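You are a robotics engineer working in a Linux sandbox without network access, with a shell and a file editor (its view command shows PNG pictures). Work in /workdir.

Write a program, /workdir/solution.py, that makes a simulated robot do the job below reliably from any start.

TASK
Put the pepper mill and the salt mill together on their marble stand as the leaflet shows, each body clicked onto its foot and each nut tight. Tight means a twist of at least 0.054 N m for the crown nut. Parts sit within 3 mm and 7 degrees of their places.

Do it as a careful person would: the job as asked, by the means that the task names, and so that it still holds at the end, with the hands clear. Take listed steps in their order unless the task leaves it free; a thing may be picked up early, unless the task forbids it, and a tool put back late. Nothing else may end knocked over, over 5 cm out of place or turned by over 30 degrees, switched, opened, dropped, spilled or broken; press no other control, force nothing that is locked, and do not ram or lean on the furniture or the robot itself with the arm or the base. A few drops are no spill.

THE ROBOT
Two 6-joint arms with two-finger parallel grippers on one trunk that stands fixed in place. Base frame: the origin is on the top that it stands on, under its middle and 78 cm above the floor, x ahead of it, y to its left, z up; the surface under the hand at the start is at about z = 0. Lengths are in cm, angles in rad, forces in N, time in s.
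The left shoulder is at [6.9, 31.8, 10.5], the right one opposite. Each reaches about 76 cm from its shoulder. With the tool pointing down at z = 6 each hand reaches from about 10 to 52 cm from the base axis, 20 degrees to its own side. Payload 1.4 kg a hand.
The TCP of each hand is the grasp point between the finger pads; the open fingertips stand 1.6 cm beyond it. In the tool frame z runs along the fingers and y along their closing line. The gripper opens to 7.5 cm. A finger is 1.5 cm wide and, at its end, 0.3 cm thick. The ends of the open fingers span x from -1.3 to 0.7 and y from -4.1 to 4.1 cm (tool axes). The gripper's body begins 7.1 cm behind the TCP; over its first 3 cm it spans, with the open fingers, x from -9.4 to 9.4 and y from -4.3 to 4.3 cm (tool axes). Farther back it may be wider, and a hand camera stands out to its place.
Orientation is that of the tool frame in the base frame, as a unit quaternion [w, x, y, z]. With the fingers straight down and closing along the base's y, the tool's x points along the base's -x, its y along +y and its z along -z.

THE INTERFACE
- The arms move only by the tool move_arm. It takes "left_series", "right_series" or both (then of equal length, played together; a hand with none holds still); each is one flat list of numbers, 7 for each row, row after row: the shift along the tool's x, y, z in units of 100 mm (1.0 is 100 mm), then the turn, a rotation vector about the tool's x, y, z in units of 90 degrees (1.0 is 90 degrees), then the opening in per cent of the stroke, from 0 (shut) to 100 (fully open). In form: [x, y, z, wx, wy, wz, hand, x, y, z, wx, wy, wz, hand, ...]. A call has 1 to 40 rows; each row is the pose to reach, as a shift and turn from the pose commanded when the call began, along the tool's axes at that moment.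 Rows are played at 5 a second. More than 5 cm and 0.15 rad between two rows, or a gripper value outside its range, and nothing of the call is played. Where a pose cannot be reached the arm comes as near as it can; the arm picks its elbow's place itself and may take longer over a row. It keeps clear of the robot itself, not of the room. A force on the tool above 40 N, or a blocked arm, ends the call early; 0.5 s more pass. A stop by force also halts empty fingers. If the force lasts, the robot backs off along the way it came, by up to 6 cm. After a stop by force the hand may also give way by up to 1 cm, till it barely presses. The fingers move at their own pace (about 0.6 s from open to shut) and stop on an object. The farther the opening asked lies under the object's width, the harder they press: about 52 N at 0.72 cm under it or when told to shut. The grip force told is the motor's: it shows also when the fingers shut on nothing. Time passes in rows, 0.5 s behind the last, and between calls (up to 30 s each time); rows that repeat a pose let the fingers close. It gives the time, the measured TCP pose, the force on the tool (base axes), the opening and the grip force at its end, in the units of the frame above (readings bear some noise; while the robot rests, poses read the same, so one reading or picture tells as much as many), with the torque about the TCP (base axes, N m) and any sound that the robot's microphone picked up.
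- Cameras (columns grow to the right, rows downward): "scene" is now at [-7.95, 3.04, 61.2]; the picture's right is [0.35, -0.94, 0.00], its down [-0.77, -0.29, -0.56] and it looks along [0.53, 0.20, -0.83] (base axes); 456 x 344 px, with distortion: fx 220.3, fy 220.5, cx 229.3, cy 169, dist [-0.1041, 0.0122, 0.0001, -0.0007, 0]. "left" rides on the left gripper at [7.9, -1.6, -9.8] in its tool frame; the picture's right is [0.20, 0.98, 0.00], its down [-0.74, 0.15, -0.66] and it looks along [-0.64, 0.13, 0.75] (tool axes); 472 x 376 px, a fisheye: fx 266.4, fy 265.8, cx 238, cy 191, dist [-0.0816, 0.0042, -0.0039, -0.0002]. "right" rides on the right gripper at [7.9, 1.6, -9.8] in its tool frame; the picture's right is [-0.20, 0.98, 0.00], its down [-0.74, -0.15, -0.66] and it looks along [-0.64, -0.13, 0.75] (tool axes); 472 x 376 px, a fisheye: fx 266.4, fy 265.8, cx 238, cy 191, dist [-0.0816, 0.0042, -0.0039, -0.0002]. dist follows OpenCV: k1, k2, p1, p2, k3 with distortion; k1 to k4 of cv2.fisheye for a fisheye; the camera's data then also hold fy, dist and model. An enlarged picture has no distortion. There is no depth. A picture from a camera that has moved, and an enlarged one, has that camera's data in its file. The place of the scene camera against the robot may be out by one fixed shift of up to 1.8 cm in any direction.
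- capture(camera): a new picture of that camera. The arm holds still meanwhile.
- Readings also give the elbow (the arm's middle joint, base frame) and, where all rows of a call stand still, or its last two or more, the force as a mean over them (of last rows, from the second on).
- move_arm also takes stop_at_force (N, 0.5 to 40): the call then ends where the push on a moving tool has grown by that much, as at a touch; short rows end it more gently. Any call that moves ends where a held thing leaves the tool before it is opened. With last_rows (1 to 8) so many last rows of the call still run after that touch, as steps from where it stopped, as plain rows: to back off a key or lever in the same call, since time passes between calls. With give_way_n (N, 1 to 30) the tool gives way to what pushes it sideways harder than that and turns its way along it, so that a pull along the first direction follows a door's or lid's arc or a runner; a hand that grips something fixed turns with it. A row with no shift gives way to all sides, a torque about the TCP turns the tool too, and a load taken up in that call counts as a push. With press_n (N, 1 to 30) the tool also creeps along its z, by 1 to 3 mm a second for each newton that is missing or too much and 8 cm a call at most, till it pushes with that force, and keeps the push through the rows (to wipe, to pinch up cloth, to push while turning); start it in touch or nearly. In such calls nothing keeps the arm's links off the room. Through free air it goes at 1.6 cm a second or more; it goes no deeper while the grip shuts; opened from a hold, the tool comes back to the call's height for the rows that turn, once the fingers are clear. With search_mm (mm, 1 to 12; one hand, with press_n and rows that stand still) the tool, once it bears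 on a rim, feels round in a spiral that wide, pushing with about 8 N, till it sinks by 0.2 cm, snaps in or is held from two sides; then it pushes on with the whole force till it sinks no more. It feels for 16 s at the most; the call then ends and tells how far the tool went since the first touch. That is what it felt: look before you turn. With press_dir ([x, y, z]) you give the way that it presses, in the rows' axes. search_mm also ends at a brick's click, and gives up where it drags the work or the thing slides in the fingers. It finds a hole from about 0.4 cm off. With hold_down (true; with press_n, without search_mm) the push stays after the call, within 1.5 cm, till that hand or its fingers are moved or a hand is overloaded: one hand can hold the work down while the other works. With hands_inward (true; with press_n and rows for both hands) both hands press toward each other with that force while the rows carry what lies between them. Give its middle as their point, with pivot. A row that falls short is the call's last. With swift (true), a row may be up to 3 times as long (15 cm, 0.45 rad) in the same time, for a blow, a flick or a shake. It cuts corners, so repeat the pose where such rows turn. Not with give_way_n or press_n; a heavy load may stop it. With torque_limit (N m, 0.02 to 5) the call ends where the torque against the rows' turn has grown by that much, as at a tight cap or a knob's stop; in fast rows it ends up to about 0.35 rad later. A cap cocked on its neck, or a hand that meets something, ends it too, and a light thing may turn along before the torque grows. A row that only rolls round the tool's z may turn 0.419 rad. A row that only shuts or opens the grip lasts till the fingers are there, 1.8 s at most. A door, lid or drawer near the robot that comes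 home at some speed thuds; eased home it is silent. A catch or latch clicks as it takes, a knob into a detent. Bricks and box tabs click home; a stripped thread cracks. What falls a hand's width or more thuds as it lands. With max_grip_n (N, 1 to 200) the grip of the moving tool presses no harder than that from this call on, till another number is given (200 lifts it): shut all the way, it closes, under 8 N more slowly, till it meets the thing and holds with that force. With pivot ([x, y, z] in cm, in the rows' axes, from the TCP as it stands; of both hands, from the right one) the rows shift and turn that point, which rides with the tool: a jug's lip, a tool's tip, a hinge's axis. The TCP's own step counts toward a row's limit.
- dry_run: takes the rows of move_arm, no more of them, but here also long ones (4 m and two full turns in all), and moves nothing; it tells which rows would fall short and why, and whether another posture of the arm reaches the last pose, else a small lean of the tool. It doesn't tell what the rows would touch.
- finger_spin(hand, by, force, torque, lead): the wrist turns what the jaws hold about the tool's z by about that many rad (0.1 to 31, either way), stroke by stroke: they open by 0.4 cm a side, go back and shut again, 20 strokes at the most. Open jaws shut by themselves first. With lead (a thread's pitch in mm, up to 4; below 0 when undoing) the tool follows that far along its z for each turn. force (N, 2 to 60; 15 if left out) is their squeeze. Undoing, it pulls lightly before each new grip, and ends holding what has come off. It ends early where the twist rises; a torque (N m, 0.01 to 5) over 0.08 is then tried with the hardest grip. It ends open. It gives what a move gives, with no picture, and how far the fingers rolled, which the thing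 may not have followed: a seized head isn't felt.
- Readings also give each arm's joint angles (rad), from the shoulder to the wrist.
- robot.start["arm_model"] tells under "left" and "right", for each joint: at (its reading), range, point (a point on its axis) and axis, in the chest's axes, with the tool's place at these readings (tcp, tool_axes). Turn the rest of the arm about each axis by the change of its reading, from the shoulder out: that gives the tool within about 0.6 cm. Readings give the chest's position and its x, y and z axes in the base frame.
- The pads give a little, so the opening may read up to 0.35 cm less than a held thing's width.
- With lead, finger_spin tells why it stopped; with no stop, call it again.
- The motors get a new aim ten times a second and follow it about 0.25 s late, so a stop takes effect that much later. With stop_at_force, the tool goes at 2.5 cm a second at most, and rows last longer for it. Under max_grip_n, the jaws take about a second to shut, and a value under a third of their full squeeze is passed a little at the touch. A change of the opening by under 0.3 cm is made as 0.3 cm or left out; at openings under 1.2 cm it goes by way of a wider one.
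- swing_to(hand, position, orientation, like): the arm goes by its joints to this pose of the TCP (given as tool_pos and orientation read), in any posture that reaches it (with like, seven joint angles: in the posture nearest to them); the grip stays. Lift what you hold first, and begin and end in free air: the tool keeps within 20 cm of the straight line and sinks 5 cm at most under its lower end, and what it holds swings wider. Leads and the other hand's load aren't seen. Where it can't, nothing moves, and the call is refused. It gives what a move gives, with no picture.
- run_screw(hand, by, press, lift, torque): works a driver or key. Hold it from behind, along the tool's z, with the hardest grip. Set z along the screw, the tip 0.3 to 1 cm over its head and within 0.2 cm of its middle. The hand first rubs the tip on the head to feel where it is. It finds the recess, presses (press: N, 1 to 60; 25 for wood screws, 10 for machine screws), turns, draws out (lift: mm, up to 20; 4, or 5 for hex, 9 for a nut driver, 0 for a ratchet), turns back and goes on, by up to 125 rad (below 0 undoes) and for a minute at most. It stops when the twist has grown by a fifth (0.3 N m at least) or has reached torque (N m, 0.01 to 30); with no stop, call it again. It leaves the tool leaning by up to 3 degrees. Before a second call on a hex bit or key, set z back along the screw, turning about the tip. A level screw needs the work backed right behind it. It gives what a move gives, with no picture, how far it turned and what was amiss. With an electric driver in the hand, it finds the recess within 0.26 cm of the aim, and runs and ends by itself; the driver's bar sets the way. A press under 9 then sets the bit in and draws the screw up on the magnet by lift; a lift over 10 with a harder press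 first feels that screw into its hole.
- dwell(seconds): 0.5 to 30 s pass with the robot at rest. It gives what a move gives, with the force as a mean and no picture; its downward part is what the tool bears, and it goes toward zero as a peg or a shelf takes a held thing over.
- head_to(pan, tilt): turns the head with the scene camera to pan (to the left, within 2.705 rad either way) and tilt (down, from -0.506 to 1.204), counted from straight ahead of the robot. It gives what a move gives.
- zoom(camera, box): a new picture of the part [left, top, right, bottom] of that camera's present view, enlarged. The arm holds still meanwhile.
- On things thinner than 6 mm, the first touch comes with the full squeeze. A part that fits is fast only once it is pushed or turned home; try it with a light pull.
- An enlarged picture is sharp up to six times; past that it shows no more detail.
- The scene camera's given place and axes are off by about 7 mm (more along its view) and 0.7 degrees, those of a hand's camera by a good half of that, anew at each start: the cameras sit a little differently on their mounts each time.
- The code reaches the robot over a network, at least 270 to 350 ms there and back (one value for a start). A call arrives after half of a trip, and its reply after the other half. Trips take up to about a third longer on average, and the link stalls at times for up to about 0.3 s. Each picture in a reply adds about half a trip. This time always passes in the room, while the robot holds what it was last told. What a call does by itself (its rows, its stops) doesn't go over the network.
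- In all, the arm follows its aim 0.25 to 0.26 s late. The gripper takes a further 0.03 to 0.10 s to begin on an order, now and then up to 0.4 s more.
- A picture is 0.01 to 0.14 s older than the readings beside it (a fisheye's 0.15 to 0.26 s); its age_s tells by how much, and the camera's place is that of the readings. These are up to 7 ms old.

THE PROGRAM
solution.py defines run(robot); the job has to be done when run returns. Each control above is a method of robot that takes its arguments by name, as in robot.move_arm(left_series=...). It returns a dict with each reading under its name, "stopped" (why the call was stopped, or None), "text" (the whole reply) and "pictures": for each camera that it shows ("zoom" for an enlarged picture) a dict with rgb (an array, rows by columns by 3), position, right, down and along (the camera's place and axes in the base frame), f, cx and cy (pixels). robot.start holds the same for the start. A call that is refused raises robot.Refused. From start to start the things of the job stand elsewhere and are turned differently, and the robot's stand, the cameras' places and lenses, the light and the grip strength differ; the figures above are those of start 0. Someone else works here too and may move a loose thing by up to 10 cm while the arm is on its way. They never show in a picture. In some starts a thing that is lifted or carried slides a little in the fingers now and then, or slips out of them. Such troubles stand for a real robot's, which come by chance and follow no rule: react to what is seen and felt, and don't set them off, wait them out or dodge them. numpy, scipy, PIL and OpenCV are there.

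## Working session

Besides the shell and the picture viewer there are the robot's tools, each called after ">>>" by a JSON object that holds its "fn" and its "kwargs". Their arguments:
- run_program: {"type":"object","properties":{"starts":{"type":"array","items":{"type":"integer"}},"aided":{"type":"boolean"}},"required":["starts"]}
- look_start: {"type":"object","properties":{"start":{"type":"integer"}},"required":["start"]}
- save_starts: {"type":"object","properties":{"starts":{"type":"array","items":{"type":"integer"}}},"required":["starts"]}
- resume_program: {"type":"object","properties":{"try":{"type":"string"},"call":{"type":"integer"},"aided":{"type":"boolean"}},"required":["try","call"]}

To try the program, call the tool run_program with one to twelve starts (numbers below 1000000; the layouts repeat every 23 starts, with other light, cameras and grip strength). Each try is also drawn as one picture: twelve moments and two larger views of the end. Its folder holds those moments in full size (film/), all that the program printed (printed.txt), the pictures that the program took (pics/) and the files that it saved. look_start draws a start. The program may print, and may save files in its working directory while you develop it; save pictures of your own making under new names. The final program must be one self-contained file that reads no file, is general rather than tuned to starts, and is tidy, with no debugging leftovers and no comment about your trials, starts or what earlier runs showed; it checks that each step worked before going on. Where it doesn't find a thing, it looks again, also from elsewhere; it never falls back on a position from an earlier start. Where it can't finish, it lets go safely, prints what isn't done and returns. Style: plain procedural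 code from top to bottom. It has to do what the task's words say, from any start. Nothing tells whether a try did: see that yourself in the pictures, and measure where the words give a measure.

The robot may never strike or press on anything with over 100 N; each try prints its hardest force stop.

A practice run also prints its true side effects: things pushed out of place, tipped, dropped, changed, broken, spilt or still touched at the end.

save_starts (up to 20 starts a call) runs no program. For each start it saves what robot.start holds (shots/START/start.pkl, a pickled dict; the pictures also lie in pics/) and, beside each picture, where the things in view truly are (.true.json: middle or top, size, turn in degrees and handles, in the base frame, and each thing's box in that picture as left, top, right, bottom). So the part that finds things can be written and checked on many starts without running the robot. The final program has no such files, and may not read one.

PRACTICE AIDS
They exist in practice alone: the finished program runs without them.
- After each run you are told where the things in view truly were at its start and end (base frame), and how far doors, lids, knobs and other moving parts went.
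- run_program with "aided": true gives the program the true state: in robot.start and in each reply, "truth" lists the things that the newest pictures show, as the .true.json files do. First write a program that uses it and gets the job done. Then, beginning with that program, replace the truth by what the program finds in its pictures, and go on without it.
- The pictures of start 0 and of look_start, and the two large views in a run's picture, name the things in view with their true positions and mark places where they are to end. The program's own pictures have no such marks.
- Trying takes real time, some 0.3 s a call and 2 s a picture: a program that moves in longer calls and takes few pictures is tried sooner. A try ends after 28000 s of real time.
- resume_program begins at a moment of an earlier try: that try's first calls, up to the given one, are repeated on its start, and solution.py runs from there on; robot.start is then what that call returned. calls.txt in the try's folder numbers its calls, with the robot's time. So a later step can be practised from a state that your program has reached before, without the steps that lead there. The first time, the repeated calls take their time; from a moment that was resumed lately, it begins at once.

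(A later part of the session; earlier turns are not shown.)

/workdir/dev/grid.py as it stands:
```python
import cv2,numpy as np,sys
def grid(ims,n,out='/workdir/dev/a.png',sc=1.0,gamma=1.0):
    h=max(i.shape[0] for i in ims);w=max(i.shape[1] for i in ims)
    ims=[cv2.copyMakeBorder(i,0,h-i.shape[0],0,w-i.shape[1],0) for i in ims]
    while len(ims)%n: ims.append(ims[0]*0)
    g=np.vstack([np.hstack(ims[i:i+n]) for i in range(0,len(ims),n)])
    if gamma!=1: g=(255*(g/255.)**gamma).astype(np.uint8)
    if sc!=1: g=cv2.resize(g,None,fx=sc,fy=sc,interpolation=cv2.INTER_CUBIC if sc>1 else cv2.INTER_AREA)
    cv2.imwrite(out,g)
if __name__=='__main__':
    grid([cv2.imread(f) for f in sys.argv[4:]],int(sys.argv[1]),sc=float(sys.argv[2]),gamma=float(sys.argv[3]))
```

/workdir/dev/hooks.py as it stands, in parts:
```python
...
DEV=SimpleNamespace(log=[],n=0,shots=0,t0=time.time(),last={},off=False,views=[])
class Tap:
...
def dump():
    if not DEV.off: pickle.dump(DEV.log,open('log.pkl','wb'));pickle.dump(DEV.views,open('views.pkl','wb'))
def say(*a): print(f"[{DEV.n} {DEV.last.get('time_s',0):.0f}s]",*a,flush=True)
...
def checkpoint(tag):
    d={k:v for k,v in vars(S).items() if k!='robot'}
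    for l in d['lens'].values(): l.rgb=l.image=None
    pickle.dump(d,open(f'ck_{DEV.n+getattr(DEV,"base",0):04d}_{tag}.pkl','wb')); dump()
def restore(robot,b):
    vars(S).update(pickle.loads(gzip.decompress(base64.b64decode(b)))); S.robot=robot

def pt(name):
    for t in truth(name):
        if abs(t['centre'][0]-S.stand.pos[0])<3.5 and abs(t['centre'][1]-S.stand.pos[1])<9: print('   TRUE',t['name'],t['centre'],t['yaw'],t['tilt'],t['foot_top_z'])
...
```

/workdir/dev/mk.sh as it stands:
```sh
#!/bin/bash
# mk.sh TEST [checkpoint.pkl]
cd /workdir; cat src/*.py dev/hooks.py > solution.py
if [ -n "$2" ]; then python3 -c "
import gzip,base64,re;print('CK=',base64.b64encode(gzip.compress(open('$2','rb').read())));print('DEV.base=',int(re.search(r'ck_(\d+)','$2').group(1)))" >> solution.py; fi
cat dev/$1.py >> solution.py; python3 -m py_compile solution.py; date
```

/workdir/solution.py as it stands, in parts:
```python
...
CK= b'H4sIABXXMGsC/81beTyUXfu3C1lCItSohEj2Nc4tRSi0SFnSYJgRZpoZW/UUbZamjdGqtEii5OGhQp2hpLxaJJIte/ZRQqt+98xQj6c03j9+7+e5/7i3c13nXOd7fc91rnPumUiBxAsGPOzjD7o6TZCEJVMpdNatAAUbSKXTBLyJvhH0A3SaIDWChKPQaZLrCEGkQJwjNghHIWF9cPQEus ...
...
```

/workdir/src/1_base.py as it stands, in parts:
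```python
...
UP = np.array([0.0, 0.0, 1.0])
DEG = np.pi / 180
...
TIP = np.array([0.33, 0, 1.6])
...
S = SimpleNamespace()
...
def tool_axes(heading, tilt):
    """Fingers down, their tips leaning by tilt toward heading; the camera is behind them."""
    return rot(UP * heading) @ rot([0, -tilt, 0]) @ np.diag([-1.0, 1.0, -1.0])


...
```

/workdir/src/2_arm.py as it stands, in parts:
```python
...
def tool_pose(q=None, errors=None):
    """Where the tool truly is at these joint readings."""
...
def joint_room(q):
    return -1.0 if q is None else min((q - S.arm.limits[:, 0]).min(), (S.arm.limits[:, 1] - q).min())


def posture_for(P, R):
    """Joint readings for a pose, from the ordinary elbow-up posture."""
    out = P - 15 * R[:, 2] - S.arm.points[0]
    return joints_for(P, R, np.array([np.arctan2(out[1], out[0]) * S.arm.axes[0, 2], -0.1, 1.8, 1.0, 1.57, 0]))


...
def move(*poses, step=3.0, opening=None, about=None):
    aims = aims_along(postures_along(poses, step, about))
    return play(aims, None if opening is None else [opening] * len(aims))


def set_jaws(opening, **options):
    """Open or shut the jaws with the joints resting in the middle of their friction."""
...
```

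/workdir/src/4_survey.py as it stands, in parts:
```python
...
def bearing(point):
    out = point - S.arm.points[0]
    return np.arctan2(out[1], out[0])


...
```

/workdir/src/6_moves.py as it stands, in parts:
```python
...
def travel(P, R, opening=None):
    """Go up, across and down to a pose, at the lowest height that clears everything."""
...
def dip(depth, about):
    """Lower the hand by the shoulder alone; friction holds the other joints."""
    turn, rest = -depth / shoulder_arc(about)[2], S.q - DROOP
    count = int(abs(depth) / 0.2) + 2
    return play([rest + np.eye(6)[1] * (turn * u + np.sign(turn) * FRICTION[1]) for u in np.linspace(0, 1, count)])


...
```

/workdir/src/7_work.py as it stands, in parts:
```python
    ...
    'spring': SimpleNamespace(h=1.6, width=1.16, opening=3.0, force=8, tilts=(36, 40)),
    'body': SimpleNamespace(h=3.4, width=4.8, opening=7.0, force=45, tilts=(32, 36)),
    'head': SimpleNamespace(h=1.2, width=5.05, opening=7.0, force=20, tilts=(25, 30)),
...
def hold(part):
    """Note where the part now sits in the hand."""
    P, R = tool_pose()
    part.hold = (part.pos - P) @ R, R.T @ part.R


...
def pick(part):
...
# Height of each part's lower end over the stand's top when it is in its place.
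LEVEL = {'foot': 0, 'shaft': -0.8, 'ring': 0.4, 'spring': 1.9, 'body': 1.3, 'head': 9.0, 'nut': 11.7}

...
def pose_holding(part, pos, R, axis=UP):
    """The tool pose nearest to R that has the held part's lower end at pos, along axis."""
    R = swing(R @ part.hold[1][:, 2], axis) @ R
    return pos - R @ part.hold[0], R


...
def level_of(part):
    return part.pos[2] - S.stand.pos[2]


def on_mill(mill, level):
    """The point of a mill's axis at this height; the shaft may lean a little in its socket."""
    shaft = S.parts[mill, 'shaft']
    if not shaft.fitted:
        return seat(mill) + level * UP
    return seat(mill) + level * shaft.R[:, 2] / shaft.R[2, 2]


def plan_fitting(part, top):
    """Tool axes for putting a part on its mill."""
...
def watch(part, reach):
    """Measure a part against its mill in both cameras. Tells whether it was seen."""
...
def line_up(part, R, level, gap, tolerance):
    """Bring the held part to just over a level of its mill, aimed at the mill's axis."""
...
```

View /workdir/runs/017_start0/film.png

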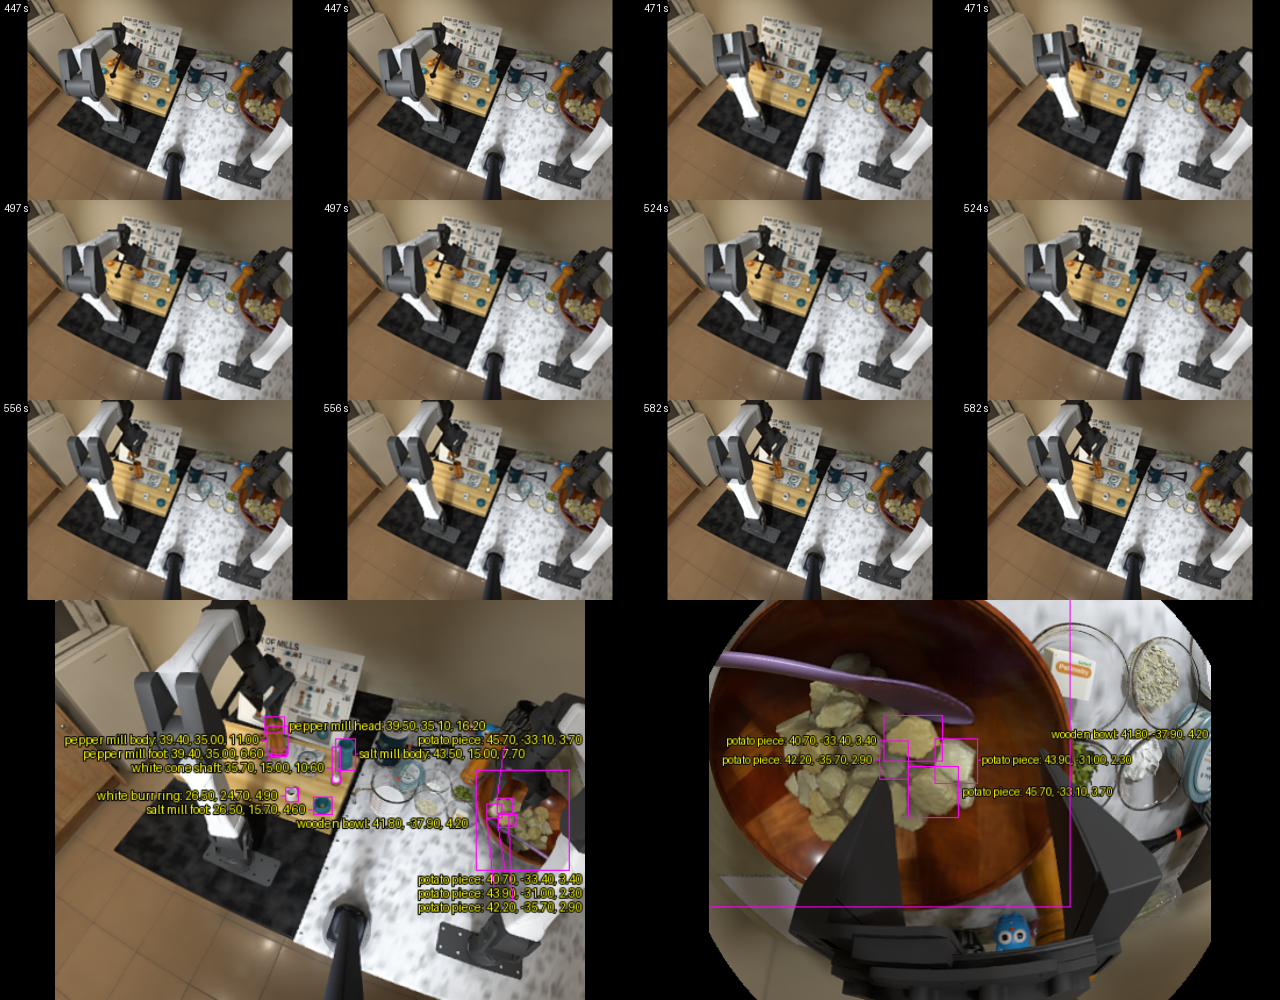

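```bash
cd /workdir; python3 dev/grid.py 2 0.8 1 runs/017_start0/fit_0078_037.jpg runs/017_start0/fit_0078_038.jpg; cat shots/0/pics/*scene*.true.json 2>/dev/null | head -c 5000; ls shots
```

```text
{"time_s": 0.0, "things": [{"name": "pepper mill foot", "centre": [35.0, 51.2, 4.6], "size": [5.0, 5.0, 1.9], "yaw": -90.0, "tilt": 0, "foot_top_z": [3.6, 5.5], "box": [142, 124, 156, 136]}, {"name": "silver cone shaft", "centre": [44.5, 43.9, 10.6], "size": [2.2, 2.2, 14.0], "yaw": -91.0, "tilt": 0, "foot_top_z": [3.7, 17.6], "box": [170, 87, 181, 119]}, {"name": "silver burr ring", "centre": [26.0, 59.7, 4.9], "size": [3.2, 3.2, 2.6], "yaw": -90.0, "tilt": 0, "foot_top_z": [3.6, 6.2], "box": [115, 134, 121, 144]}, {"name": "mill spring", "centre": [28.5, 53.7, 5.0], "size": [1.2, 1.2, 2.8], "yaw": -90.0, "tilt": 0, "foot_top_z": [3.6, 6.4]}, {"name": "pepper mill head", "centre": [43.5, 59.4, 5.3], "size": [5.1, 5.1, 3.3], "yaw": -90.0, "tilt": 0, "foot_top_z": [3.6, 6.9], "box": [137, 102, 150, 114]}, {"name": "salt mill foot", "centre": [26.5, 15.7, 4.6], "size": [5.0, 5.0, 1.9], "yaw": -90.0, "tilt": 0, "foot_top_z": [3.6, 5.5], "box": [222, 169, 238, 184]}, {"name": "white cone shaft", "centre": [35.7, 15.0, 10.6], "size": [2.2, 2.2, 14.0], "yaw": -90.0, "tilt": 0, "foot_top_z": [3.7, 17.6], "box": [238, 126, 245, 157]}, {"name": "white burr ring", "centre": [26.5, 24.7, 4.9], "size": [3.2, 3.2, 2.6], "yaw": -90.0, "tilt": 0, "foot_top_z": [3.6, 6.2], "box": [198, 161, 209, 173]}, {"name": "mill spring", "centre": [28.5, 48.2, 5.0], "size": [1.2, 1.2, 2.8], "yaw": -90.0, "tilt": 0, "foot_top_z": [3.6, 6.4]}, {"name": "salt mill head", "centre": [35.0, 59.4, 5.3], "size": [5.1, 5.1, 3.3], "yaw": -90.0, "tilt": 0, "foot_top_z": [3.6, 6.9], "box": [123, 116, 137, 128]},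 {"name": "pepper mill body", "centre": [43.5, 51.2, 7.7], "size": [5.0, 5.0, 8.2], "yaw": -90.0, "tilt": 0, "foot_top_z": [3.6, 11.8], "box": [150, 95, 168, 121]}, {"name": "crown nut", "centre": [23.3, 53.7, 4.4], "size": [1.7, 1.7, 1.6], "yaw": -90.0, "tilt": 0, "foot_top_z": [3.6, 5.2]}, {"name": "salt mill body", "centre": [43.5, 15.0, 7.7], "size": [5.0, 5.0, 8.2], "yaw": -90.0, "tilt": 0, "foot_top_z": [3.6, 11.8], "box": [241, 119, 258, 146]}, {"name": "crown nut", "centre": [23.3, 48.2, 4.4], "size": [1.7, 1.7, 1.6], "yaw": -90.0, "tilt": 0, "foot_top_z": [3.6, 5.2]}, {"name": "potato piece", "centre": [40.7, -33.4, 3.4], "size": [3.6, 3.3, 2.6], "yaw": -87.0, "tilt": 8, "foot_top_z": [1.9, 5.0], "box": [381, 184, 394, 195]}, {"name": "potato piece", "centre": [45.7, -33.1, 3.7], "size": [3.5, 4.1, 2.5], "yaw": -82.0, "tilt": 6, "foot_top_z": [2.2, 5.2], "box": [380, 170, 393, 183]}]}0
10
11
12
13
15
16
19
2
20
21
23
25
26
27
28
3
30
31
32
34
36
39
4
6
8
```

View /workdir/dev/a.png

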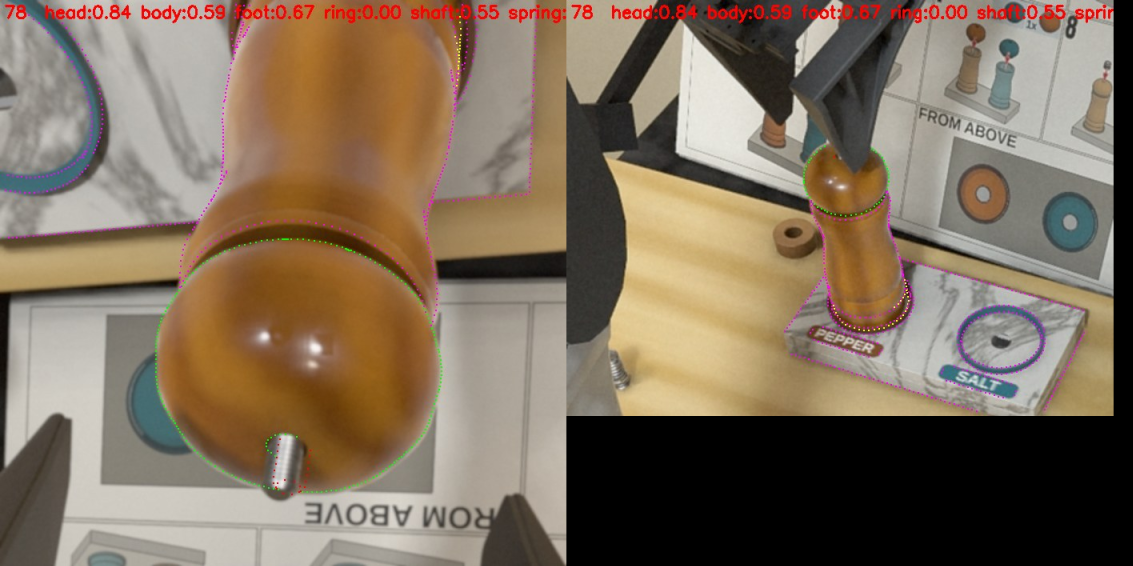

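```bash
cd /workdir; sed -i "s/'head': 9.0, 'nut': 11.7/'head': 8.9, 'nut': 12.2/; s/h=3.4, width=4.8/h=3.4, width=4.5/" src/7_work.py
cat > dev/t_e.py <<'E'
def gate(part,R,level,gap,tol,depth):
    line_up(part,R,level,gap,tol);dip(level_of(part)-level+depth,part.hold[0]);watch(part,.3)
def start(kind,top,name):
    part=S.parts['pepper',kind];pick(part);R=plan_fitting(part,top);say('== width',S.width,'heading',np.arctan2(-R[1,0],-R[0,0])/DEG)
    travel(*pose_holding(part,on_mill('pepper',top),R));watch(part,.7);pt(name);return part,R
def run(robot):
    restore(Tap(robot),CK)
    try:
        S.parts['pepper','shaft'].R=np.eye(3)
        part,R=start('nut',14.8,'nut');checkpoint('n0')
        line_up(part,R,13.2,.6,.07);pt('nut');checkpoint('n1')
        for k in range(4):
            dip(.35,part.hold[0]);watch(part,.3);pt('nut');say(DEV.last['left_wrist_force'])
        checkpoint('n2')
        b=bearing(part.pos)
        for t in (15,20,25,30,35):
            print(t,[round(joint_room(posture_for(on_mill('pepper',12.6)-tool_axes(b+a*DEG,t*DEG)@TIP,tool_axes(b+a*DEG,t*DEG))),2) for a in range(-90,91,15)])
    finally: dump()
E
dev/mk.sh t_e runs/017_start0/ck_0284_head.pkl
```

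```text
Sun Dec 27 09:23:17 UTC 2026
```

>>> {"fn": "resume_program", "kwargs": {"try": "017_start0", "call": 284, "aided": true}}

```text
start 0: the program ran to its end; ended at 649 s after 38 calls; force stops 0; side effects: peppermill nut is still touched; picture: runs/018_start0/film.png
truly, at the start (base frame, cm): pepper mill foot middle [35.0, 51.2, 4.6], turned -90.0 degrees; silver cone shaft middle [44.5, 43.9, 10.6], turned -91.0 degrees; silver burr ring middle [26.0, 59.7, 4.9], turned -90.0 degrees; mill spring middle [28.5, 53.7, 5.0], turned -90.0 degrees; pepper mill head middle [43.5, 59.4, 5.3], turned -90.0 degrees; salt mill foot middle [26.5, 15.7, 4.6], turned -90.0 degrees; white cone shaft middle [35.7, 15.0, 10.6], turned -90.0 degrees; white burr ring middle [26.5, 24.7, 4.9], turned -90.0 degrees; mill spring middle [28.5, 48.2, 5.0], turned -90.0 degrees; salt mill head middle [35.0, 59.4, 5.3], turned -90.0 degrees; pepper mill body middle [43.5, 51.2, 7.7], turned -90.0 degrees; crown nut middle [23.3, 53.7, 4.4], turned -90.0 degrees; salt mill body middle [43.5, 15.0, 7.7], turned -90.0 degrees; crown nut middle [23.3, 48.2, 4.4], turned -90.0 degrees; potato piece middle [40.7, -33.4, 3.4], turned -87.0 degrees; potato piece middle [45.7, -33.1, 3.7], turned -82.0 degrees
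truly, at the end (base frame, cm): pepper mill foot middle [39.4, 35.0, 6.6], turned -111.0 degrees; silver cone shaft middle [39.5, 35.1, 11.8], turned -90.0 degrees; silver burr ring middle [39.4, 35.1, 7.3], turned 132.0 degrees; mill spring middle [39.5, 35.1, 8.9], turned 179.0 degrees; pepper mill head middle [39.5, 35.1, 16.2], turned -115.0 degrees; salt mill foot middle [26.5, 15.7, 4.6], turned -90.0 degrees; white cone shaft middle [35.7, 15.0, 10.6], turned -90.0 degrees; white burr ring middle [26.5, 24.7, 4.9], turned -90.0 degrees; mill spring middle [28.5, 48.2, 5.0], turned -90.0 degrees; pepper mill body middle [39.4, 35.0, 11.0], turned -154.0 degrees; crown nut middle [39.7, 35.2, 19.4], turned -107.0 degrees; salt mill body middle [43.5, 15.0, 7.7], turned -90.0 degrees; potato piece middle [40.7, -33.4, 3.4], turned -87.0 degrees; potato piece middle [45.7, -33.1, 3.7], turned -82.0 degrees; potato piece middle [43.9, -31.0, 2.3], turned -92.0 degrees; potato piece middle [42.2, -35.7, 2.9], turned -97.0 degrees
13.46 off [-0.12  0.06] lean [ 1. -1.] rod [0.5 0.3] s 0.93
[20 622s] watch nut d [-0.01 -0.15 -0.01] L 13.75 off [ 0.06 -0.09] lean [ 0.6 -0.3] rod [0.5 0.1] s 0.93
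[21 627s] trim [-0.21  0.05] -> [-0.   -0.04] 1
[23 627s] watch nut d [ 0.03  0.15 -0.01] L 13.68 off [-0.12  0.13] lean [ 1.  -0.7] rod [0.5 0.3] s 0.88
[24 633s] trim [-0.02 -0.15] -> [ 0.01 -0.03] 1
[26 633s] watch nut d [-0.01  0.02  0.01] L 13.68 off [-0.16  0.01] lean [ 0.7 -0.2] rod [0.5 0.3] s 0.96
   TRUE crown nut [39.5, 35.2, 20.0] -107.0 1 [19.2, 20.7]
[29 636s] watch nut d [ 0.02 -0.07  0.02] L 13.51 off [-0.11  0.02] lean [0.7 0.2] rod [0.5 0.3] s 0.96
   TRUE crown nut [39.6, 35.2, 19.7] -107.0 0 [18.9, 20.5]
[29 636s] [-0.8, -0.8, -0.6]
[32 640s] watch nut d [-0.01 -0.    0.02] L 13.29 off [-0.02  0.03] lean [1.  0.5] rod [0.3 0.4] s 0.99
   TRUE crown nut [39.6, 35.2, 19.6] -107.0 0 [18.8, 20.3]
[32 640s] [-1.7, 0.4, -0.7]
[35 644s] watch nut d [-0.   -0.02  0.  ] L 13.21 off [-0.08  0.02] lean [1.1 0.7] rod [0.6 0.5] s 0.94
   TRUE crown nut [39.7, 35.2, 19.5] -107.0 1 [18.7, 20.3]
[35 644s] [-0.5, -0.4, 1.0]
[38 647s] watch nut d [-0.01 -0.01 -0.  ] L 13.18 off [-0.13  0.01] lean [1.1 0.8] rod [0.8 0.5] s 0.92
   TRUE crown nut [39.7, 35.2, 19.4] -107.0 1 [18.7, 20.2]
[38 647s] [-2.1, -0.9, 0.7]
15 [np.float64(-0.18), np.float64(-0.09), np.float64(-0.02), np.float64(0.05), np.float64(0.1), np.float64(0.14), np.float64(0.15), np.float64(0.14), np.float64(0.11), np.float64(0.07), np.float64(0.0), np.float64(-0.07), np.float64(-0.15)]
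20 [np.float64(-0.19), np.float64(-0.08), np.float64(0.03), np.float64(0.13), np.float64(0.2), np.float64(0.25), np.float64(0.27), np.float64(0.26), np.float64(0.21), np.float64(0.15), np.float64(0.05), np.float64(-0.05), np.float64(-0.17)]
25 [np.float64(-0.22), np.float64(-0.06), np.float64(0.08), np.float64(0.21), np.float64(0.3), np.float64(0.36), np.float64(0.38), np.float64(0.37), np.float64(0.31), np.float64(0.22), np.float64(0.1), np.float64(-0.04), np.float64(-0.19)]
30 [np.float64(-0.25), np.float64(-0.06), np.float64(0.12), np.float64(0.28), np.float64(0.4), np.float64(0.47), np.float64(0.5), np.float64(0.48), np.float64(0.41), np.float64(0.3), np.float64(0.15), np.float64(-0.03), np.float64(-0.22)]
35 [np.float64(-0.28), np.float64(-0.06), np.float64(0.16), np.float64(0.35), np.float64(0.5), np.float64(0.58), np.float64(0.61), np.float64(0.59), np.float64(0.51), np.float64(0.37), np.float64(0.19), np.float64(-0.03), np.float64(-0.26)]
```

```bash
cd /workdir; head -20 runs/018_start0/printed.txt; ls runs/018_start0 | tail -22; f=$(ls runs/018_start0/fit_00{26,38}*); python3 dev/grid.py 2 0.8 1 $f
```

```text
[2 588s] sight nut moved [-0.09 -0.32  0.2 ] z 0.2 sup 0.93 off [ 0.08 -0.19 -2.32]
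[4 591s] sight nut moved [-0.01 -0.01  0.08] z 0.28 sup 0.81 off [0.15 0.01 0.12]
[5 595s] trim [ 0.13 -0.02] -> [ 0.07 -0.05] 1
[7 600s] == width 1.62 heading -22.707787233199326
[10 605s] watch nut d [ 0.16 -0.01  0.13] L 14.91 off [-0.01  0.14] lean [ 1.4 -0.7] rod [0.2 0. ] s 0.98
   TRUE crown nut [39.5, 35.2, 21.2] -106.0 1 [20.4, 22.0]
[13 609s] watch nut d [-0.01 -0.13 -0.  ] L 13.58 off [-0.07 -0.23] lean [ 1.3 -0.4] rod [0.4 0.3] s 0.86
[15 618s] trim [-0.03  0.21] -> [ 0.02 -0.03] 2
[17 618s] watch nut d [-0.    0.04 -0.01] L 13.46 off [-0.12  0.06] lean [ 1. -1.] rod [0.5 0.3] s 0.93
[20 622s] watch nut d [-0.01 -0.15 -0.01] L 13.75 off [ 0.06 -0.09] lean [ 0.6 -0.3] rod [0.5 0.1] s 0.93
[21 627s] trim [-0.21  0.05] -> [-0.   -0.04] 1
[23 627s] watch nut d [ 0.03  0.15 -0.01] L 13.68 off [-0.12  0.13] lean [ 1.  -0.7] rod [0.5 0.3] s 0.88
[24 633s] trim [-0.02 -0.15] -> [ 0.01 -0.03] 1
[26 633s] watch nut d [-0.01  0.02  0.01] L 13.68 off [-0.16  0.01] lean [ 0.7 -0.2] rod [0.5 0.3] s 0.96
   TRUE crown nut [39.5, 35.2, 20.0] -107.0 1 [19.2, 20.7]
[29 636s] watch nut d [ 0.02 -0.07  0.02] L 13.51 off [-0.11  0.02] lean [0.7 0.2] rod [0.5 0.3] s 0.96
   TRUE crown nut [39.6, 35.2, 19.7] -107.0 0 [18.9, 20.5]
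[29 636s] [-0.8, -0.8, -0.6]
[32 640s] watch nut d [-0.01 -0.    0.02] L 13.29 off [-0.02  0.03] lean [1.  0.5] rod [0.3 0.4] s 0.99
   TRUE crown nut [39.6, 35.2, 19.6] -107.0 0 [18.8, 20.3]
fit_0013_005.jpg
fit_0017_006.jpg
fit_0017_007.jpg
fit_0020_008.jpg
fit_0020_009.jpg
fit_0023_010.jpg
fit_0023_011.jpg
fit_0026_012.jpg
fit_0026_013.jpg
fit_0029_014.jpg
fit_0029_015.jpg
fit_0032_016.jpg
fit_0032_017.jpg
fit_0035_018.jpg
fit_0035_019.jpg
fit_0038_020.jpg
fit_0038_021.jpg
log.pkl
pics
printed.txt
solution.py
views.pkl
```

View /workdir/dev/a.png

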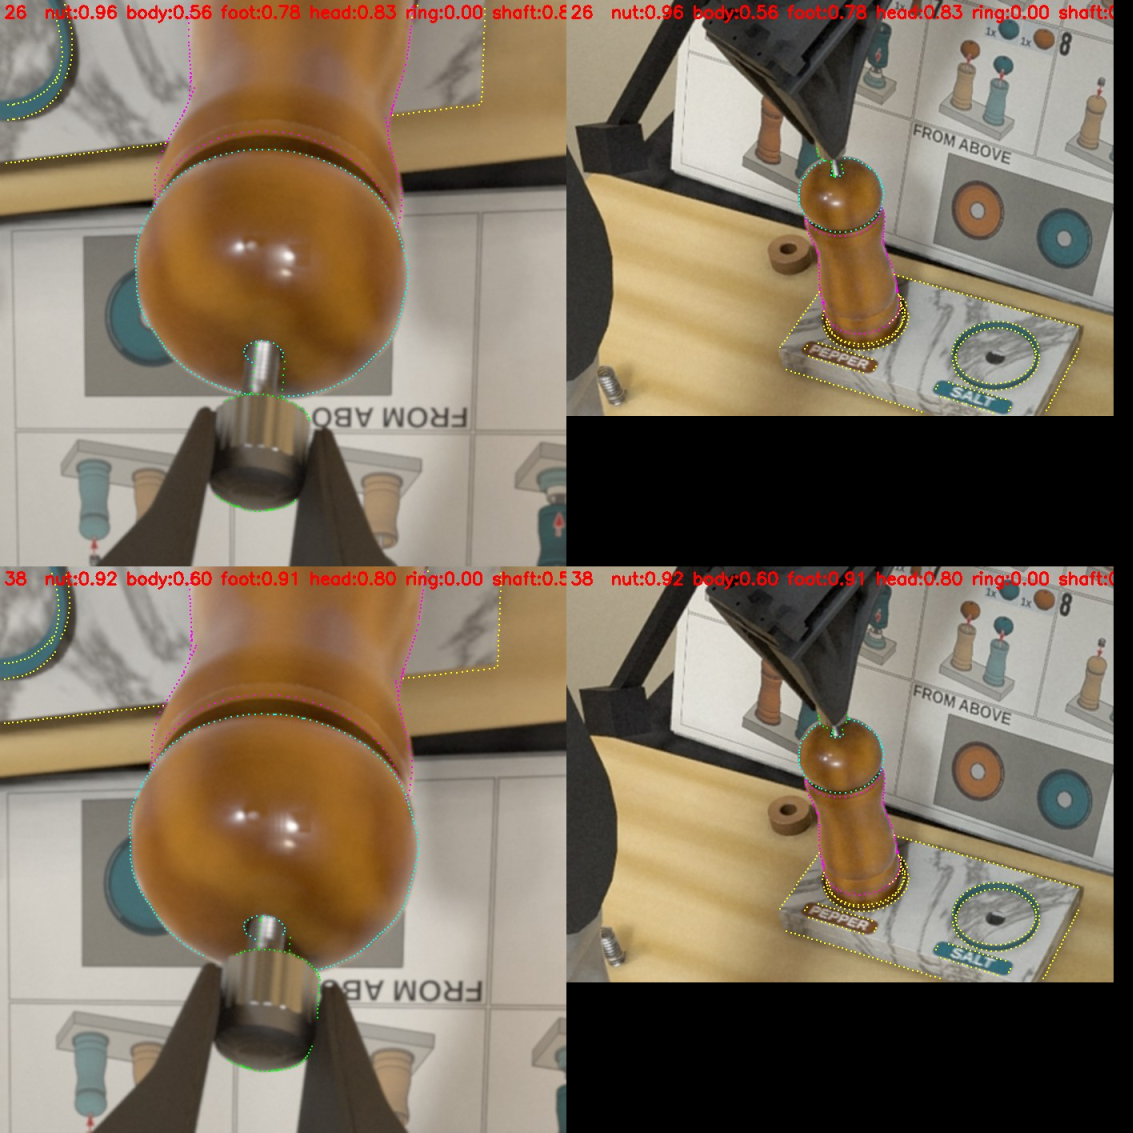

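```bash
cd /workdir; cat > dev/t_e.py <<'E'
def start(kind,top,name):
    part=S.parts['pepper',kind];pick(part);R=plan_fitting(part,top);say('== width',S.width,'heading',np.arctan2(-R[1,0],-R[0,0])/DEG)
    travel(*pose_holding(part,on_mill('pepper',top),R));watch(part,.7);pt(name);return part,R
def run(robot):
    restore(Tap(robot),CK)
    try:
        S.parts['pepper','shaft'].R=np.eye(3)
        part,R=start('nut',14.8,'nut')
        om=on_mill
        globals()['on_mill']=lambda m,l: om(m,l)+[-.15,-.03,0]
        line_up(part,R,13.2,.6,.07);pt('nut')
        for k in range(2):
            dip(.7,part.hold[0]);watch(part,.3);pt('nut');say(DEV.last['left_wrist_force'])
        b=bearing(part.pos);tilt=24*DEG
        def to(a,dz,**k):
            P,R=tool_pose();R1=tool_axes(b+a*DEG,tilt);c=part.pos+UP*dz
            move((c-R1@part.hold[0],R1),about=part.hold[0],**k);P,R=tool_pose();say('to',a,P+R@part.hold[0]-c,S.width,DEV.last['left_wrist_force'],DEV.last['left_wrist_torque'])
        to(55,-.2);watch(part,.3);pt('nut')
        to(-55,-.2);watch(part,.3);pt('nut');pt('shaft')
        set_jaws(3.0);S.held=None;h=part.hold;watch(part,.3);pt('nut')
        for k in range(4):
            part.hold=h
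            to(55,0);set_jaws(0);to(-55,-.1);set_jaws(3.0);watch(part,.3);pt('nut')
    finally: dump()
E
dev/mk.sh t_e runs/017_start0/ck_0284_head.pkl
```

```text
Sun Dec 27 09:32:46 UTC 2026
```

>>> {"fn": "resume_program", "kwargs": {"try": "017_start0", "call": 284, "aided": true}}

```text
start 0: the program ran to its end; ended at 734 s after 63 calls; force stops 0; side effects: none; picture: runs/019_start0/film.png
truly, at the start (base frame, cm): pepper mill foot middle [35.0, 51.2, 4.6], turned -90.0 degrees; silver cone shaft middle [44.5, 43.9, 10.6], turned -91.0 degrees; silver burr ring middle [26.0, 59.7, 4.9], turned -90.0 degrees; mill spring middle [28.5, 53.7, 5.0], turned -90.0 degrees; pepper mill head middle [43.5, 59.4, 5.3], turned -90.0 degrees; salt mill foot middle [26.5, 15.7, 4.6], turned -90.0 degrees; white cone shaft middle [35.7, 15.0, 10.6], turned -90.0 degrees; white burr ring middle [26.5, 24.7, 4.9], turned -90.0 degrees; mill spring middle [28.5, 48.2, 5.0], turned -90.0 degrees; salt mill head middle [35.0, 59.4, 5.3], turned -90.0 degrees; pepper mill body middle [43.5, 51.2, 7.7], turned -90.0 degrees; crown nut middle [23.3, 53.7, 4.4], turned -90.0 degrees; salt mill body middle [43.5, 15.0, 7.7], turned -90.0 degrees; crown nut middle [23.3, 48.2, 4.4], turned -90.0 degrees; potato piece middle [40.7, -33.4, 3.4], turned -87.0 degrees; potato piece middle [45.7, -33.1, 3.7], turned -82.0 degrees
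truly, at the end (base frame, cm): pepper mill foot middle [39.4, 35.1, 6.6], turned -111.0 degrees; silver cone shaft middle [39.5, 35.0, 11.8], turned -96.0 degrees; pepper mill head middle [39.5, 35.1, 16.2], turned -108.0 degrees; salt mill foot middle [26.5, 15.7, 4.6], turned -90.0 degrees; white cone shaft middle [35.7, 15.0, 10.6], turned -90.0 degrees; white burr ring middle [26.5, 24.7, 4.9], turned -90.0 degrees; mill spring middle [28.5, 48.2, 5.0], turned -90.0 degrees; salt mill head middle [35.0, 59.4, 5.3], turned -90.0 degrees; pepper mill body middle [39.4, 35.1, 11.0], turned -154.0 degrees; salt mill body middle [43.5, 15.0, 7.7], turned -90.0 degrees; potato piece middle [40.7, -33.4, 3.4], turned -87.0 degrees; potato piece middle [45.7, -33.1, 3.7], turned -82.0 degrees; potato piece middle [43.9, -31.0, 2.3], turned -92.0 degrees; potato piece middle [42.2, -35.7, 2.9], turned -97.0 degrees; wooden bowl middle [41.8, -37.9, 4.2], turned -90.0 degrees; potato piece middle [46.9, -30.8, 2.5], turned -91.0 degrees
n [ 0.1 -0.2] rod [-0.1 -0.3] s 0.94
[18 619s] trim [-0.2  -0.04] -> [-0.02  0.  ] 2
[20 619s] watch nut d [0.03 0.14 0.02] L 13.97 off [-0.16  0.06] lean [ 0.3 -0.2] rod [-0.1 -0.1] s 0.99
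[22 628s] trim [-0.05 -0.11] -> [-0.   -0.07] 2
[24 628s] watch nut d [-0.01 -0.05 -0.  ] L 13.98 off [-0.25 -0.06] lean [0.1 0.2] rod [ 0. -0.] s 0.91
   TRUE crown nut [39.2, 35.0, 20.3] -107.0 1 [19.5, 21.1]
[27 632s] watch nut d [-0.03 -0.06  0.05] L 13.32 off [-0.09 -0.01] lean [1.1 0.5] rod [0. 0.] s 0.94
   TRUE crown nut [39.4, 35.0, 19.6] -107.0 1 [18.8, 20.4]
[27 632s] [-2.1, -1.1, -1.0]
[30 636s] watch nut d [-0.01  0.    0.02] L 12.95 off [-0.03 -0.07] lean [1.4 0.6] rod [0.3 0.4] s 0.91
   TRUE crown nut [39.5, 35.1, 19.2] -107.0 0 [18.4, 20.0]
[30 636s] [-2.4, -0.7, 0.9]
[31 644s] to 55 [ 0.12 -0.07  0.18] 1.62 [-3.2, 1.2, -2.7] [-0.02, -0.03, -0.06]
[33 644s] watch nut d [-0.19  0.1  -0.02] L 12.91 off [-0.07 -0.09] lean [0.3 1.3] rod [0.2 0.6] s 0.96
   TRUE crown nut [39.4, 35.2, 19.2] -97.0 1 [18.4, 20.0]
[34 652s] to -55 [0.13 0.09 0.16] 1.61 [-3.4, -1.9, -4.6] [0.02, -0.03, 0.03]
[36 652s] watch nut d [-0.1  -0.21 -0.02] L 12.85 off [ 0.03 -0.3 ] lean [ 0.5 -1.6] rod [-0.1  1.1] s 0.97
   TRUE crown nut [39.4, 34.9, 19.2] 152.0 1 [18.4, 20.0]
   TRUE silver cone shaft [39.4, 35.0, 11.8] -96.0 1 [4.8, 18.8]
[39 656s] watch nut d [0.04 0.11 0.07] L 12.92 off [ 0.   -0.27] lean [ 0.3 -1.4] rod [0.2 1.4] s 0.98
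[40 665s] to 55 [-0.17  0.09  0.01] 3.01 [-3.9, 0.8, -3.6] [-0.02, -0.07, -0.02]
[42 674s] to -55 [0.03 0.03 0.06] 1.67 [-3.0, -1.9, -1.0] [0.07, -0.06, 0.05]
[45 676s] watch nut d [ 0.02 -0.07 -0.12] L 12.8 off [ 0.06 -0.29] lean [ 0.3 -1.1] rod [0.  1.2] s 0.97
[46 684s] to 55 [-0.14  0.09  0.01] 2.95 [-3.7, 0.5, -4.0] [0.0, -0.02, -0.04]
[48 693s] to -55 [-0.    0.07  0.03] 1.62 [-4.4, -1.5, -1.5] [0.05, -0.04, 0.05]
[51 695s] watch nut d [ 0.   -0.01 -0.02] L 12.78 off [ 0.12 -0.24] lean [ 0.4 -1.1] rod [-0.2  0.9] s 0.96
[52 704s] to 55 [-0.09  0.13  0.02] 3.02 [-3.1, 1.2, -2.7] [-0.05, -0.01, -0.04]
[54 712s] to -55 [0.1  0.15 0.06] 1.62 [-1.9, -1.2, -0.3] [0.04, -0.03, 0.05]
[57 714s] watch nut d [ 0.   -0.01 -0.04] L 12.74 off [ 0.14 -0.23] lean [ 0.6 -1. ] rod [-0.3  0.9] s 0.98
[58 723s] to 55 [-0.09  0.1   0.13] 3.02 [-4.2, 0.3, -3.5] [-0.04, -0.05, -0.05]
[60 732s] to -55 [0.1  0.15 0.12] 1.62 [-1.8, -1.4, 1.4] [0.02, -0.04, 0.1]
[63 733s] watch nut d [ 0.01 -0.01 -0.03] L 12.7 off [ 0.12 -0.27] lean [ 0.5 -1. ] rod [-0.2  1. ] s 0.97
```

```bash
cd /workdir; cat runs/019_start0/printed.txt | cut -c1-170
```

```text
[2 588s] sight nut moved [-0.09 -0.35  0.2 ] z 0.2 sup 0.97 off [ 0.1  -0.32 -2.29]
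[4 591s] sight nut moved [0.01 0.04 0.13] z 0.33 sup 0.79 off [0.07 0.09 0.13]
[7 598s] == width 1.62 heading -22.637475671429875
[10 603s] watch nut d [0.17 0.04 0.07] L 14.91 off [-0.05  0.14] lean [ 1.6 -0.8] rod [0.2 0.1] s 1.0
   TRUE crown nut [39.5, 35.2, 21.2] -106.0 1 [20.4, 21.9]
[13 607s] watch nut d [-0.03 -0.19 -0.06] L 13.42 off [-0.14 -0.21] lean [0.6 0.2] rod [ 0.1 -0. ] s 0.92
[16 610s] watch nut d [-0.06  0.   -0.01] L 14.01 off [-0.02 -0.01] lean [ 0.1 -0.2] rod [-0.1 -0.3] s 0.94
[18 619s] trim [-0.2  -0.04] -> [-0.02  0.  ] 2
[20 619s] watch nut d [0.03 0.14 0.02] L 13.97 off [-0.16  0.06] lean [ 0.3 -0.2] rod [-0.1 -0.1] s 0.99
[22 628s] trim [-0.05 -0.11] -> [-0.   -0.07] 2
[24 628s] watch nut d [-0.01 -0.05 -0.  ] L 13.98 off [-0.25 -0.06] lean [0.1 0.2] rod [ 0. -0.] s 0.91
   TRUE crown nut [39.2, 35.0, 20.3] -107.0 1 [19.5, 21.1]
[27 632s] watch nut d [-0.03 -0.06  0.05] L 13.32 off [-0.09 -0.01] lean [1.1 0.5] rod [0. 0.] s 0.94
   TRUE crown nut [39.4, 35.0, 19.6] -107.0 1 [18.8, 20.4]
[27 632s] [-2.1, -1.1, -1.0]
[30 636s] watch nut d [-0.01  0.    0.02] L 12.95 off [-0.03 -0.07] lean [1.4 0.6] rod [0.3 0.4] s 0.91
   TRUE crown nut [39.5, 35.1, 19.2] -107.0 0 [18.4, 20.0]
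[30 636s] [-2.4, -0.7, 0.9]
[31 644s] to 55 [ 0.12 -0.07  0.18] 1.62 [-3.2, 1.2, -2.7] [-0.02, -0.03, -0.06]
[33 644s] watch nut d [-0.19  0.1  -0.02] L 12.91 off [-0.07 -0.09] lean [0.3 1.3] rod [0.2 0.6] s 0.96
   TRUE crown nut [39.4, 35.2, 19.2] -97.0 1 [18.4, 20.0]
[34 652s] to -55 [0.13 0.09 0.16] 1.61 [-3.4, -1.9, -4.6] [0.02, -0.03, 0.03]
[36 652s] watch nut d [-0.1  -0.21 -0.02] L 12.85 off [ 0.03 -0.3 ] lean [ 0.5 -1.6] rod [-0.1  1.1] s 0.97
   TRUE crown nut [39.4, 34.9, 19.2] 152.0 1 [18.4, 20.0]
   TRUE silver cone shaft [39.4, 35.0, 11.8] -96.0 1 [4.8, 18.8]
[39 656s] watch nut d [0.04 0.11 0.07] L 12.92 off [ 0.   -0.27] lean [ 0.3 -1.4] rod [0.2 1.4] s 0.98
[40 665s] to 55 [-0.17  0.09  0.01] 3.01 [-3.9, 0.8, -3.6] [-0.02, -0.07, -0.02]
[42 674s] to -55 [0.03 0.03 0.06] 1.67 [-3.0, -1.9, -1.0] [0.07, -0.06, 0.05]
[45 676s] watch nut d [ 0.02 -0.07 -0.12] L 12.8 off [ 0.06 -0.29] lean [ 0.3 -1.1] rod [0.  1.2] s 0.97
[46 684s] to 55 [-0.14  0.09  0.01] 2.95 [-3.7, 0.5, -4.0] [0.0, -0.02, -0.04]
[48 693s] to -55 [-0.    0.07  0.03] 1.62 [-4.4, -1.5, -1.5] [0.05, -0.04, 0.05]
[51 695s] watch nut d [ 0.   -0.01 -0.02] L 12.78 off [ 0.12 -0.24] lean [ 0.4 -1.1] rod [-0.2  0.9] s 0.96
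[52 704s] to 55 [-0.09  0.13  0.02] 3.02 [-3.1, 1.2, -2.7] [-0.05, -0.01, -0.04]
[54 712s] to -55 [0.1  0.15 0.06] 1.62 [-1.9, -1.2, -0.3] [0.04, -0.03, 0.05]
[57 714s] watch nut d [ 0.   -0.01 -0.04] L 12.74 off [ 0.14 -0.23] lean [ 0.6 -1. ] rod [-0.3  0.9] s 0.98
[58 723s] to 55 [-0.09  0.1   0.13] 3.02 [-4.2, 0.3, -3.5] [-0.04, -0.05, -0.05]
[60 732s] to -55 [0.1  0.15 0.12] 1.62 [-1.8, -1.4, 1.4] [0.02, -0.04, 0.1]
[63 733s] watch nut d [ 0.01 -0.01 -0.03] L 12.7 off [ 0.12 -0.27] lean [ 0.5 -1. ] rod [-0.2  1. ] s 0.97
```

```bash
cd /workdir; cat > dev/tm.py <<'E'
import pickle,sys,numpy as np
log=pickle.load(open(sys.argv[1]+'/log.pkl','rb'))
t=log[0][2]['time_s'];q=np.array(log[0][2]['left_joint angles'])
for i,(n,k,r) in enumerate(log[1:],1):
    if isinstance(r,str) or 'time_s' not in r: continue
    q1=np.array(r['left_joint angles'])
    print(i,n,len(k.get('left_series',[]))//7,round(r['time_s']-t,1),(q1-q).round(2)[[0,1,3,4,5,6]]);t=r['time_s'];q=q1
E
python3 dev/tm.py runs/019_start0; f=$(ls runs/019_start0/fit_00{33,63}*); python3 dev/grid.py 2 0.8 1 $f
```

```text
1 move_arm 20 6.0 [-0.82 -0.13  0.64 -0.39 -0.13 -0.55]
3 move_arm 6 2.9 [ 0.01  0.01  0.08 -0.09  0.    0.01]
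5 move_arm 2 2.1 [-0.   -0.    0.   -0.01  0.    0.  ]
6 move_arm 3 2.7 [-0.  0.  0.  0.  0.  0.]
7 move_arm 6 2.1 [ 0.   -0.02 -0.11  0.14  0.    0.  ]
8 move_arm 21 5.4 [ 0.85  0.12 -0.66  0.33  0.15  0.57]
11 move_arm 3 3.7 [-0.01 -0.04  0.11 -0.08 -0.02 -0.01]
14 move_arm 2 3.2 [-0.   -0.   -0.02  0.01 -0.   -0.01]
17 move_arm 13 5.8 [ 0.    0.    0.    0.01  0.   -0.  ]
18 move_arm 13 3.5 [ 0.  0.  0. -0.  0.  0.]
21 move_arm 13 5.6 [ 0.  0. -0.  0. -0.  0.]
22 move_arm 13 3.5 [-0.  0.  0. -0. -0.  0.]
25 move_arm 5 4.0 [0.   0.02 0.   0.   0.   0.  ]
28 move_arm 5 4.0 [-0.    0.01 -0.    0.    0.   -0.  ]
31 move_arm 21 7.2 [ 0.16  0.04 -0.05  0.11  0.61  1.56]
34 move_arm 27 8.5 [-0.17  0.02 -0.02  0.02 -0.72 -2.01]
37 move_arm 3 4.0 [ 0.  0. -0.  0.  0. -0.]
40 move_arm 27 8.7 [ 0.17 -0.02  0.01 -0.01  0.72  2.02]
41 move_arm 3 2.5 [-0.  0. -0.  0.  0.  0.]
42 move_arm 27 6.4 [-0.17  0.02 -0.03  0.02 -0.72 -2.02]
43 move_arm 3 1.7 [ 0.  0.  0.  0.  0. -0.]
46 move_arm 27 8.6 [ 0.17 -0.02  0.03 -0.02  0.72  2.02]
47 move_arm 3 2.7 [-0.  0.  0. -0.  0.  0.]
48 move_arm 27 6.3 [-0.17  0.02 -0.02  0.01 -0.72 -2.02]
49 move_arm 3 1.8 [ 0.  0.  0.  0.  0. -0.]
52 move_arm 27 8.6 [ 0.17 -0.02  0.02 -0.01  0.72  2.02]
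53 move_arm 3 2.5 [ 0.    0.   -0.01  0.01  0.    0.01]
54 move_arm 27 6.3 [-0.18  0.02 -0.02  0.01 -0.72 -2.02]
55 move_arm 3 1.7 [ 0. -0.  0.  0.  0.  0.]
58 move_arm 27 8.6 [ 0.18 -0.02  0.02 -0.01  0.72  2.02]
59 move_arm 3 2.5 [-0.  0.  0.  0.  0.  0.]
60 move_arm 27 6.4 [-0.18  0.02 -0.02  0.01 -0.73 -2.02]
61 move_arm 3 1.7 [ 0.  0.  0.  0.  0. -0.]
```

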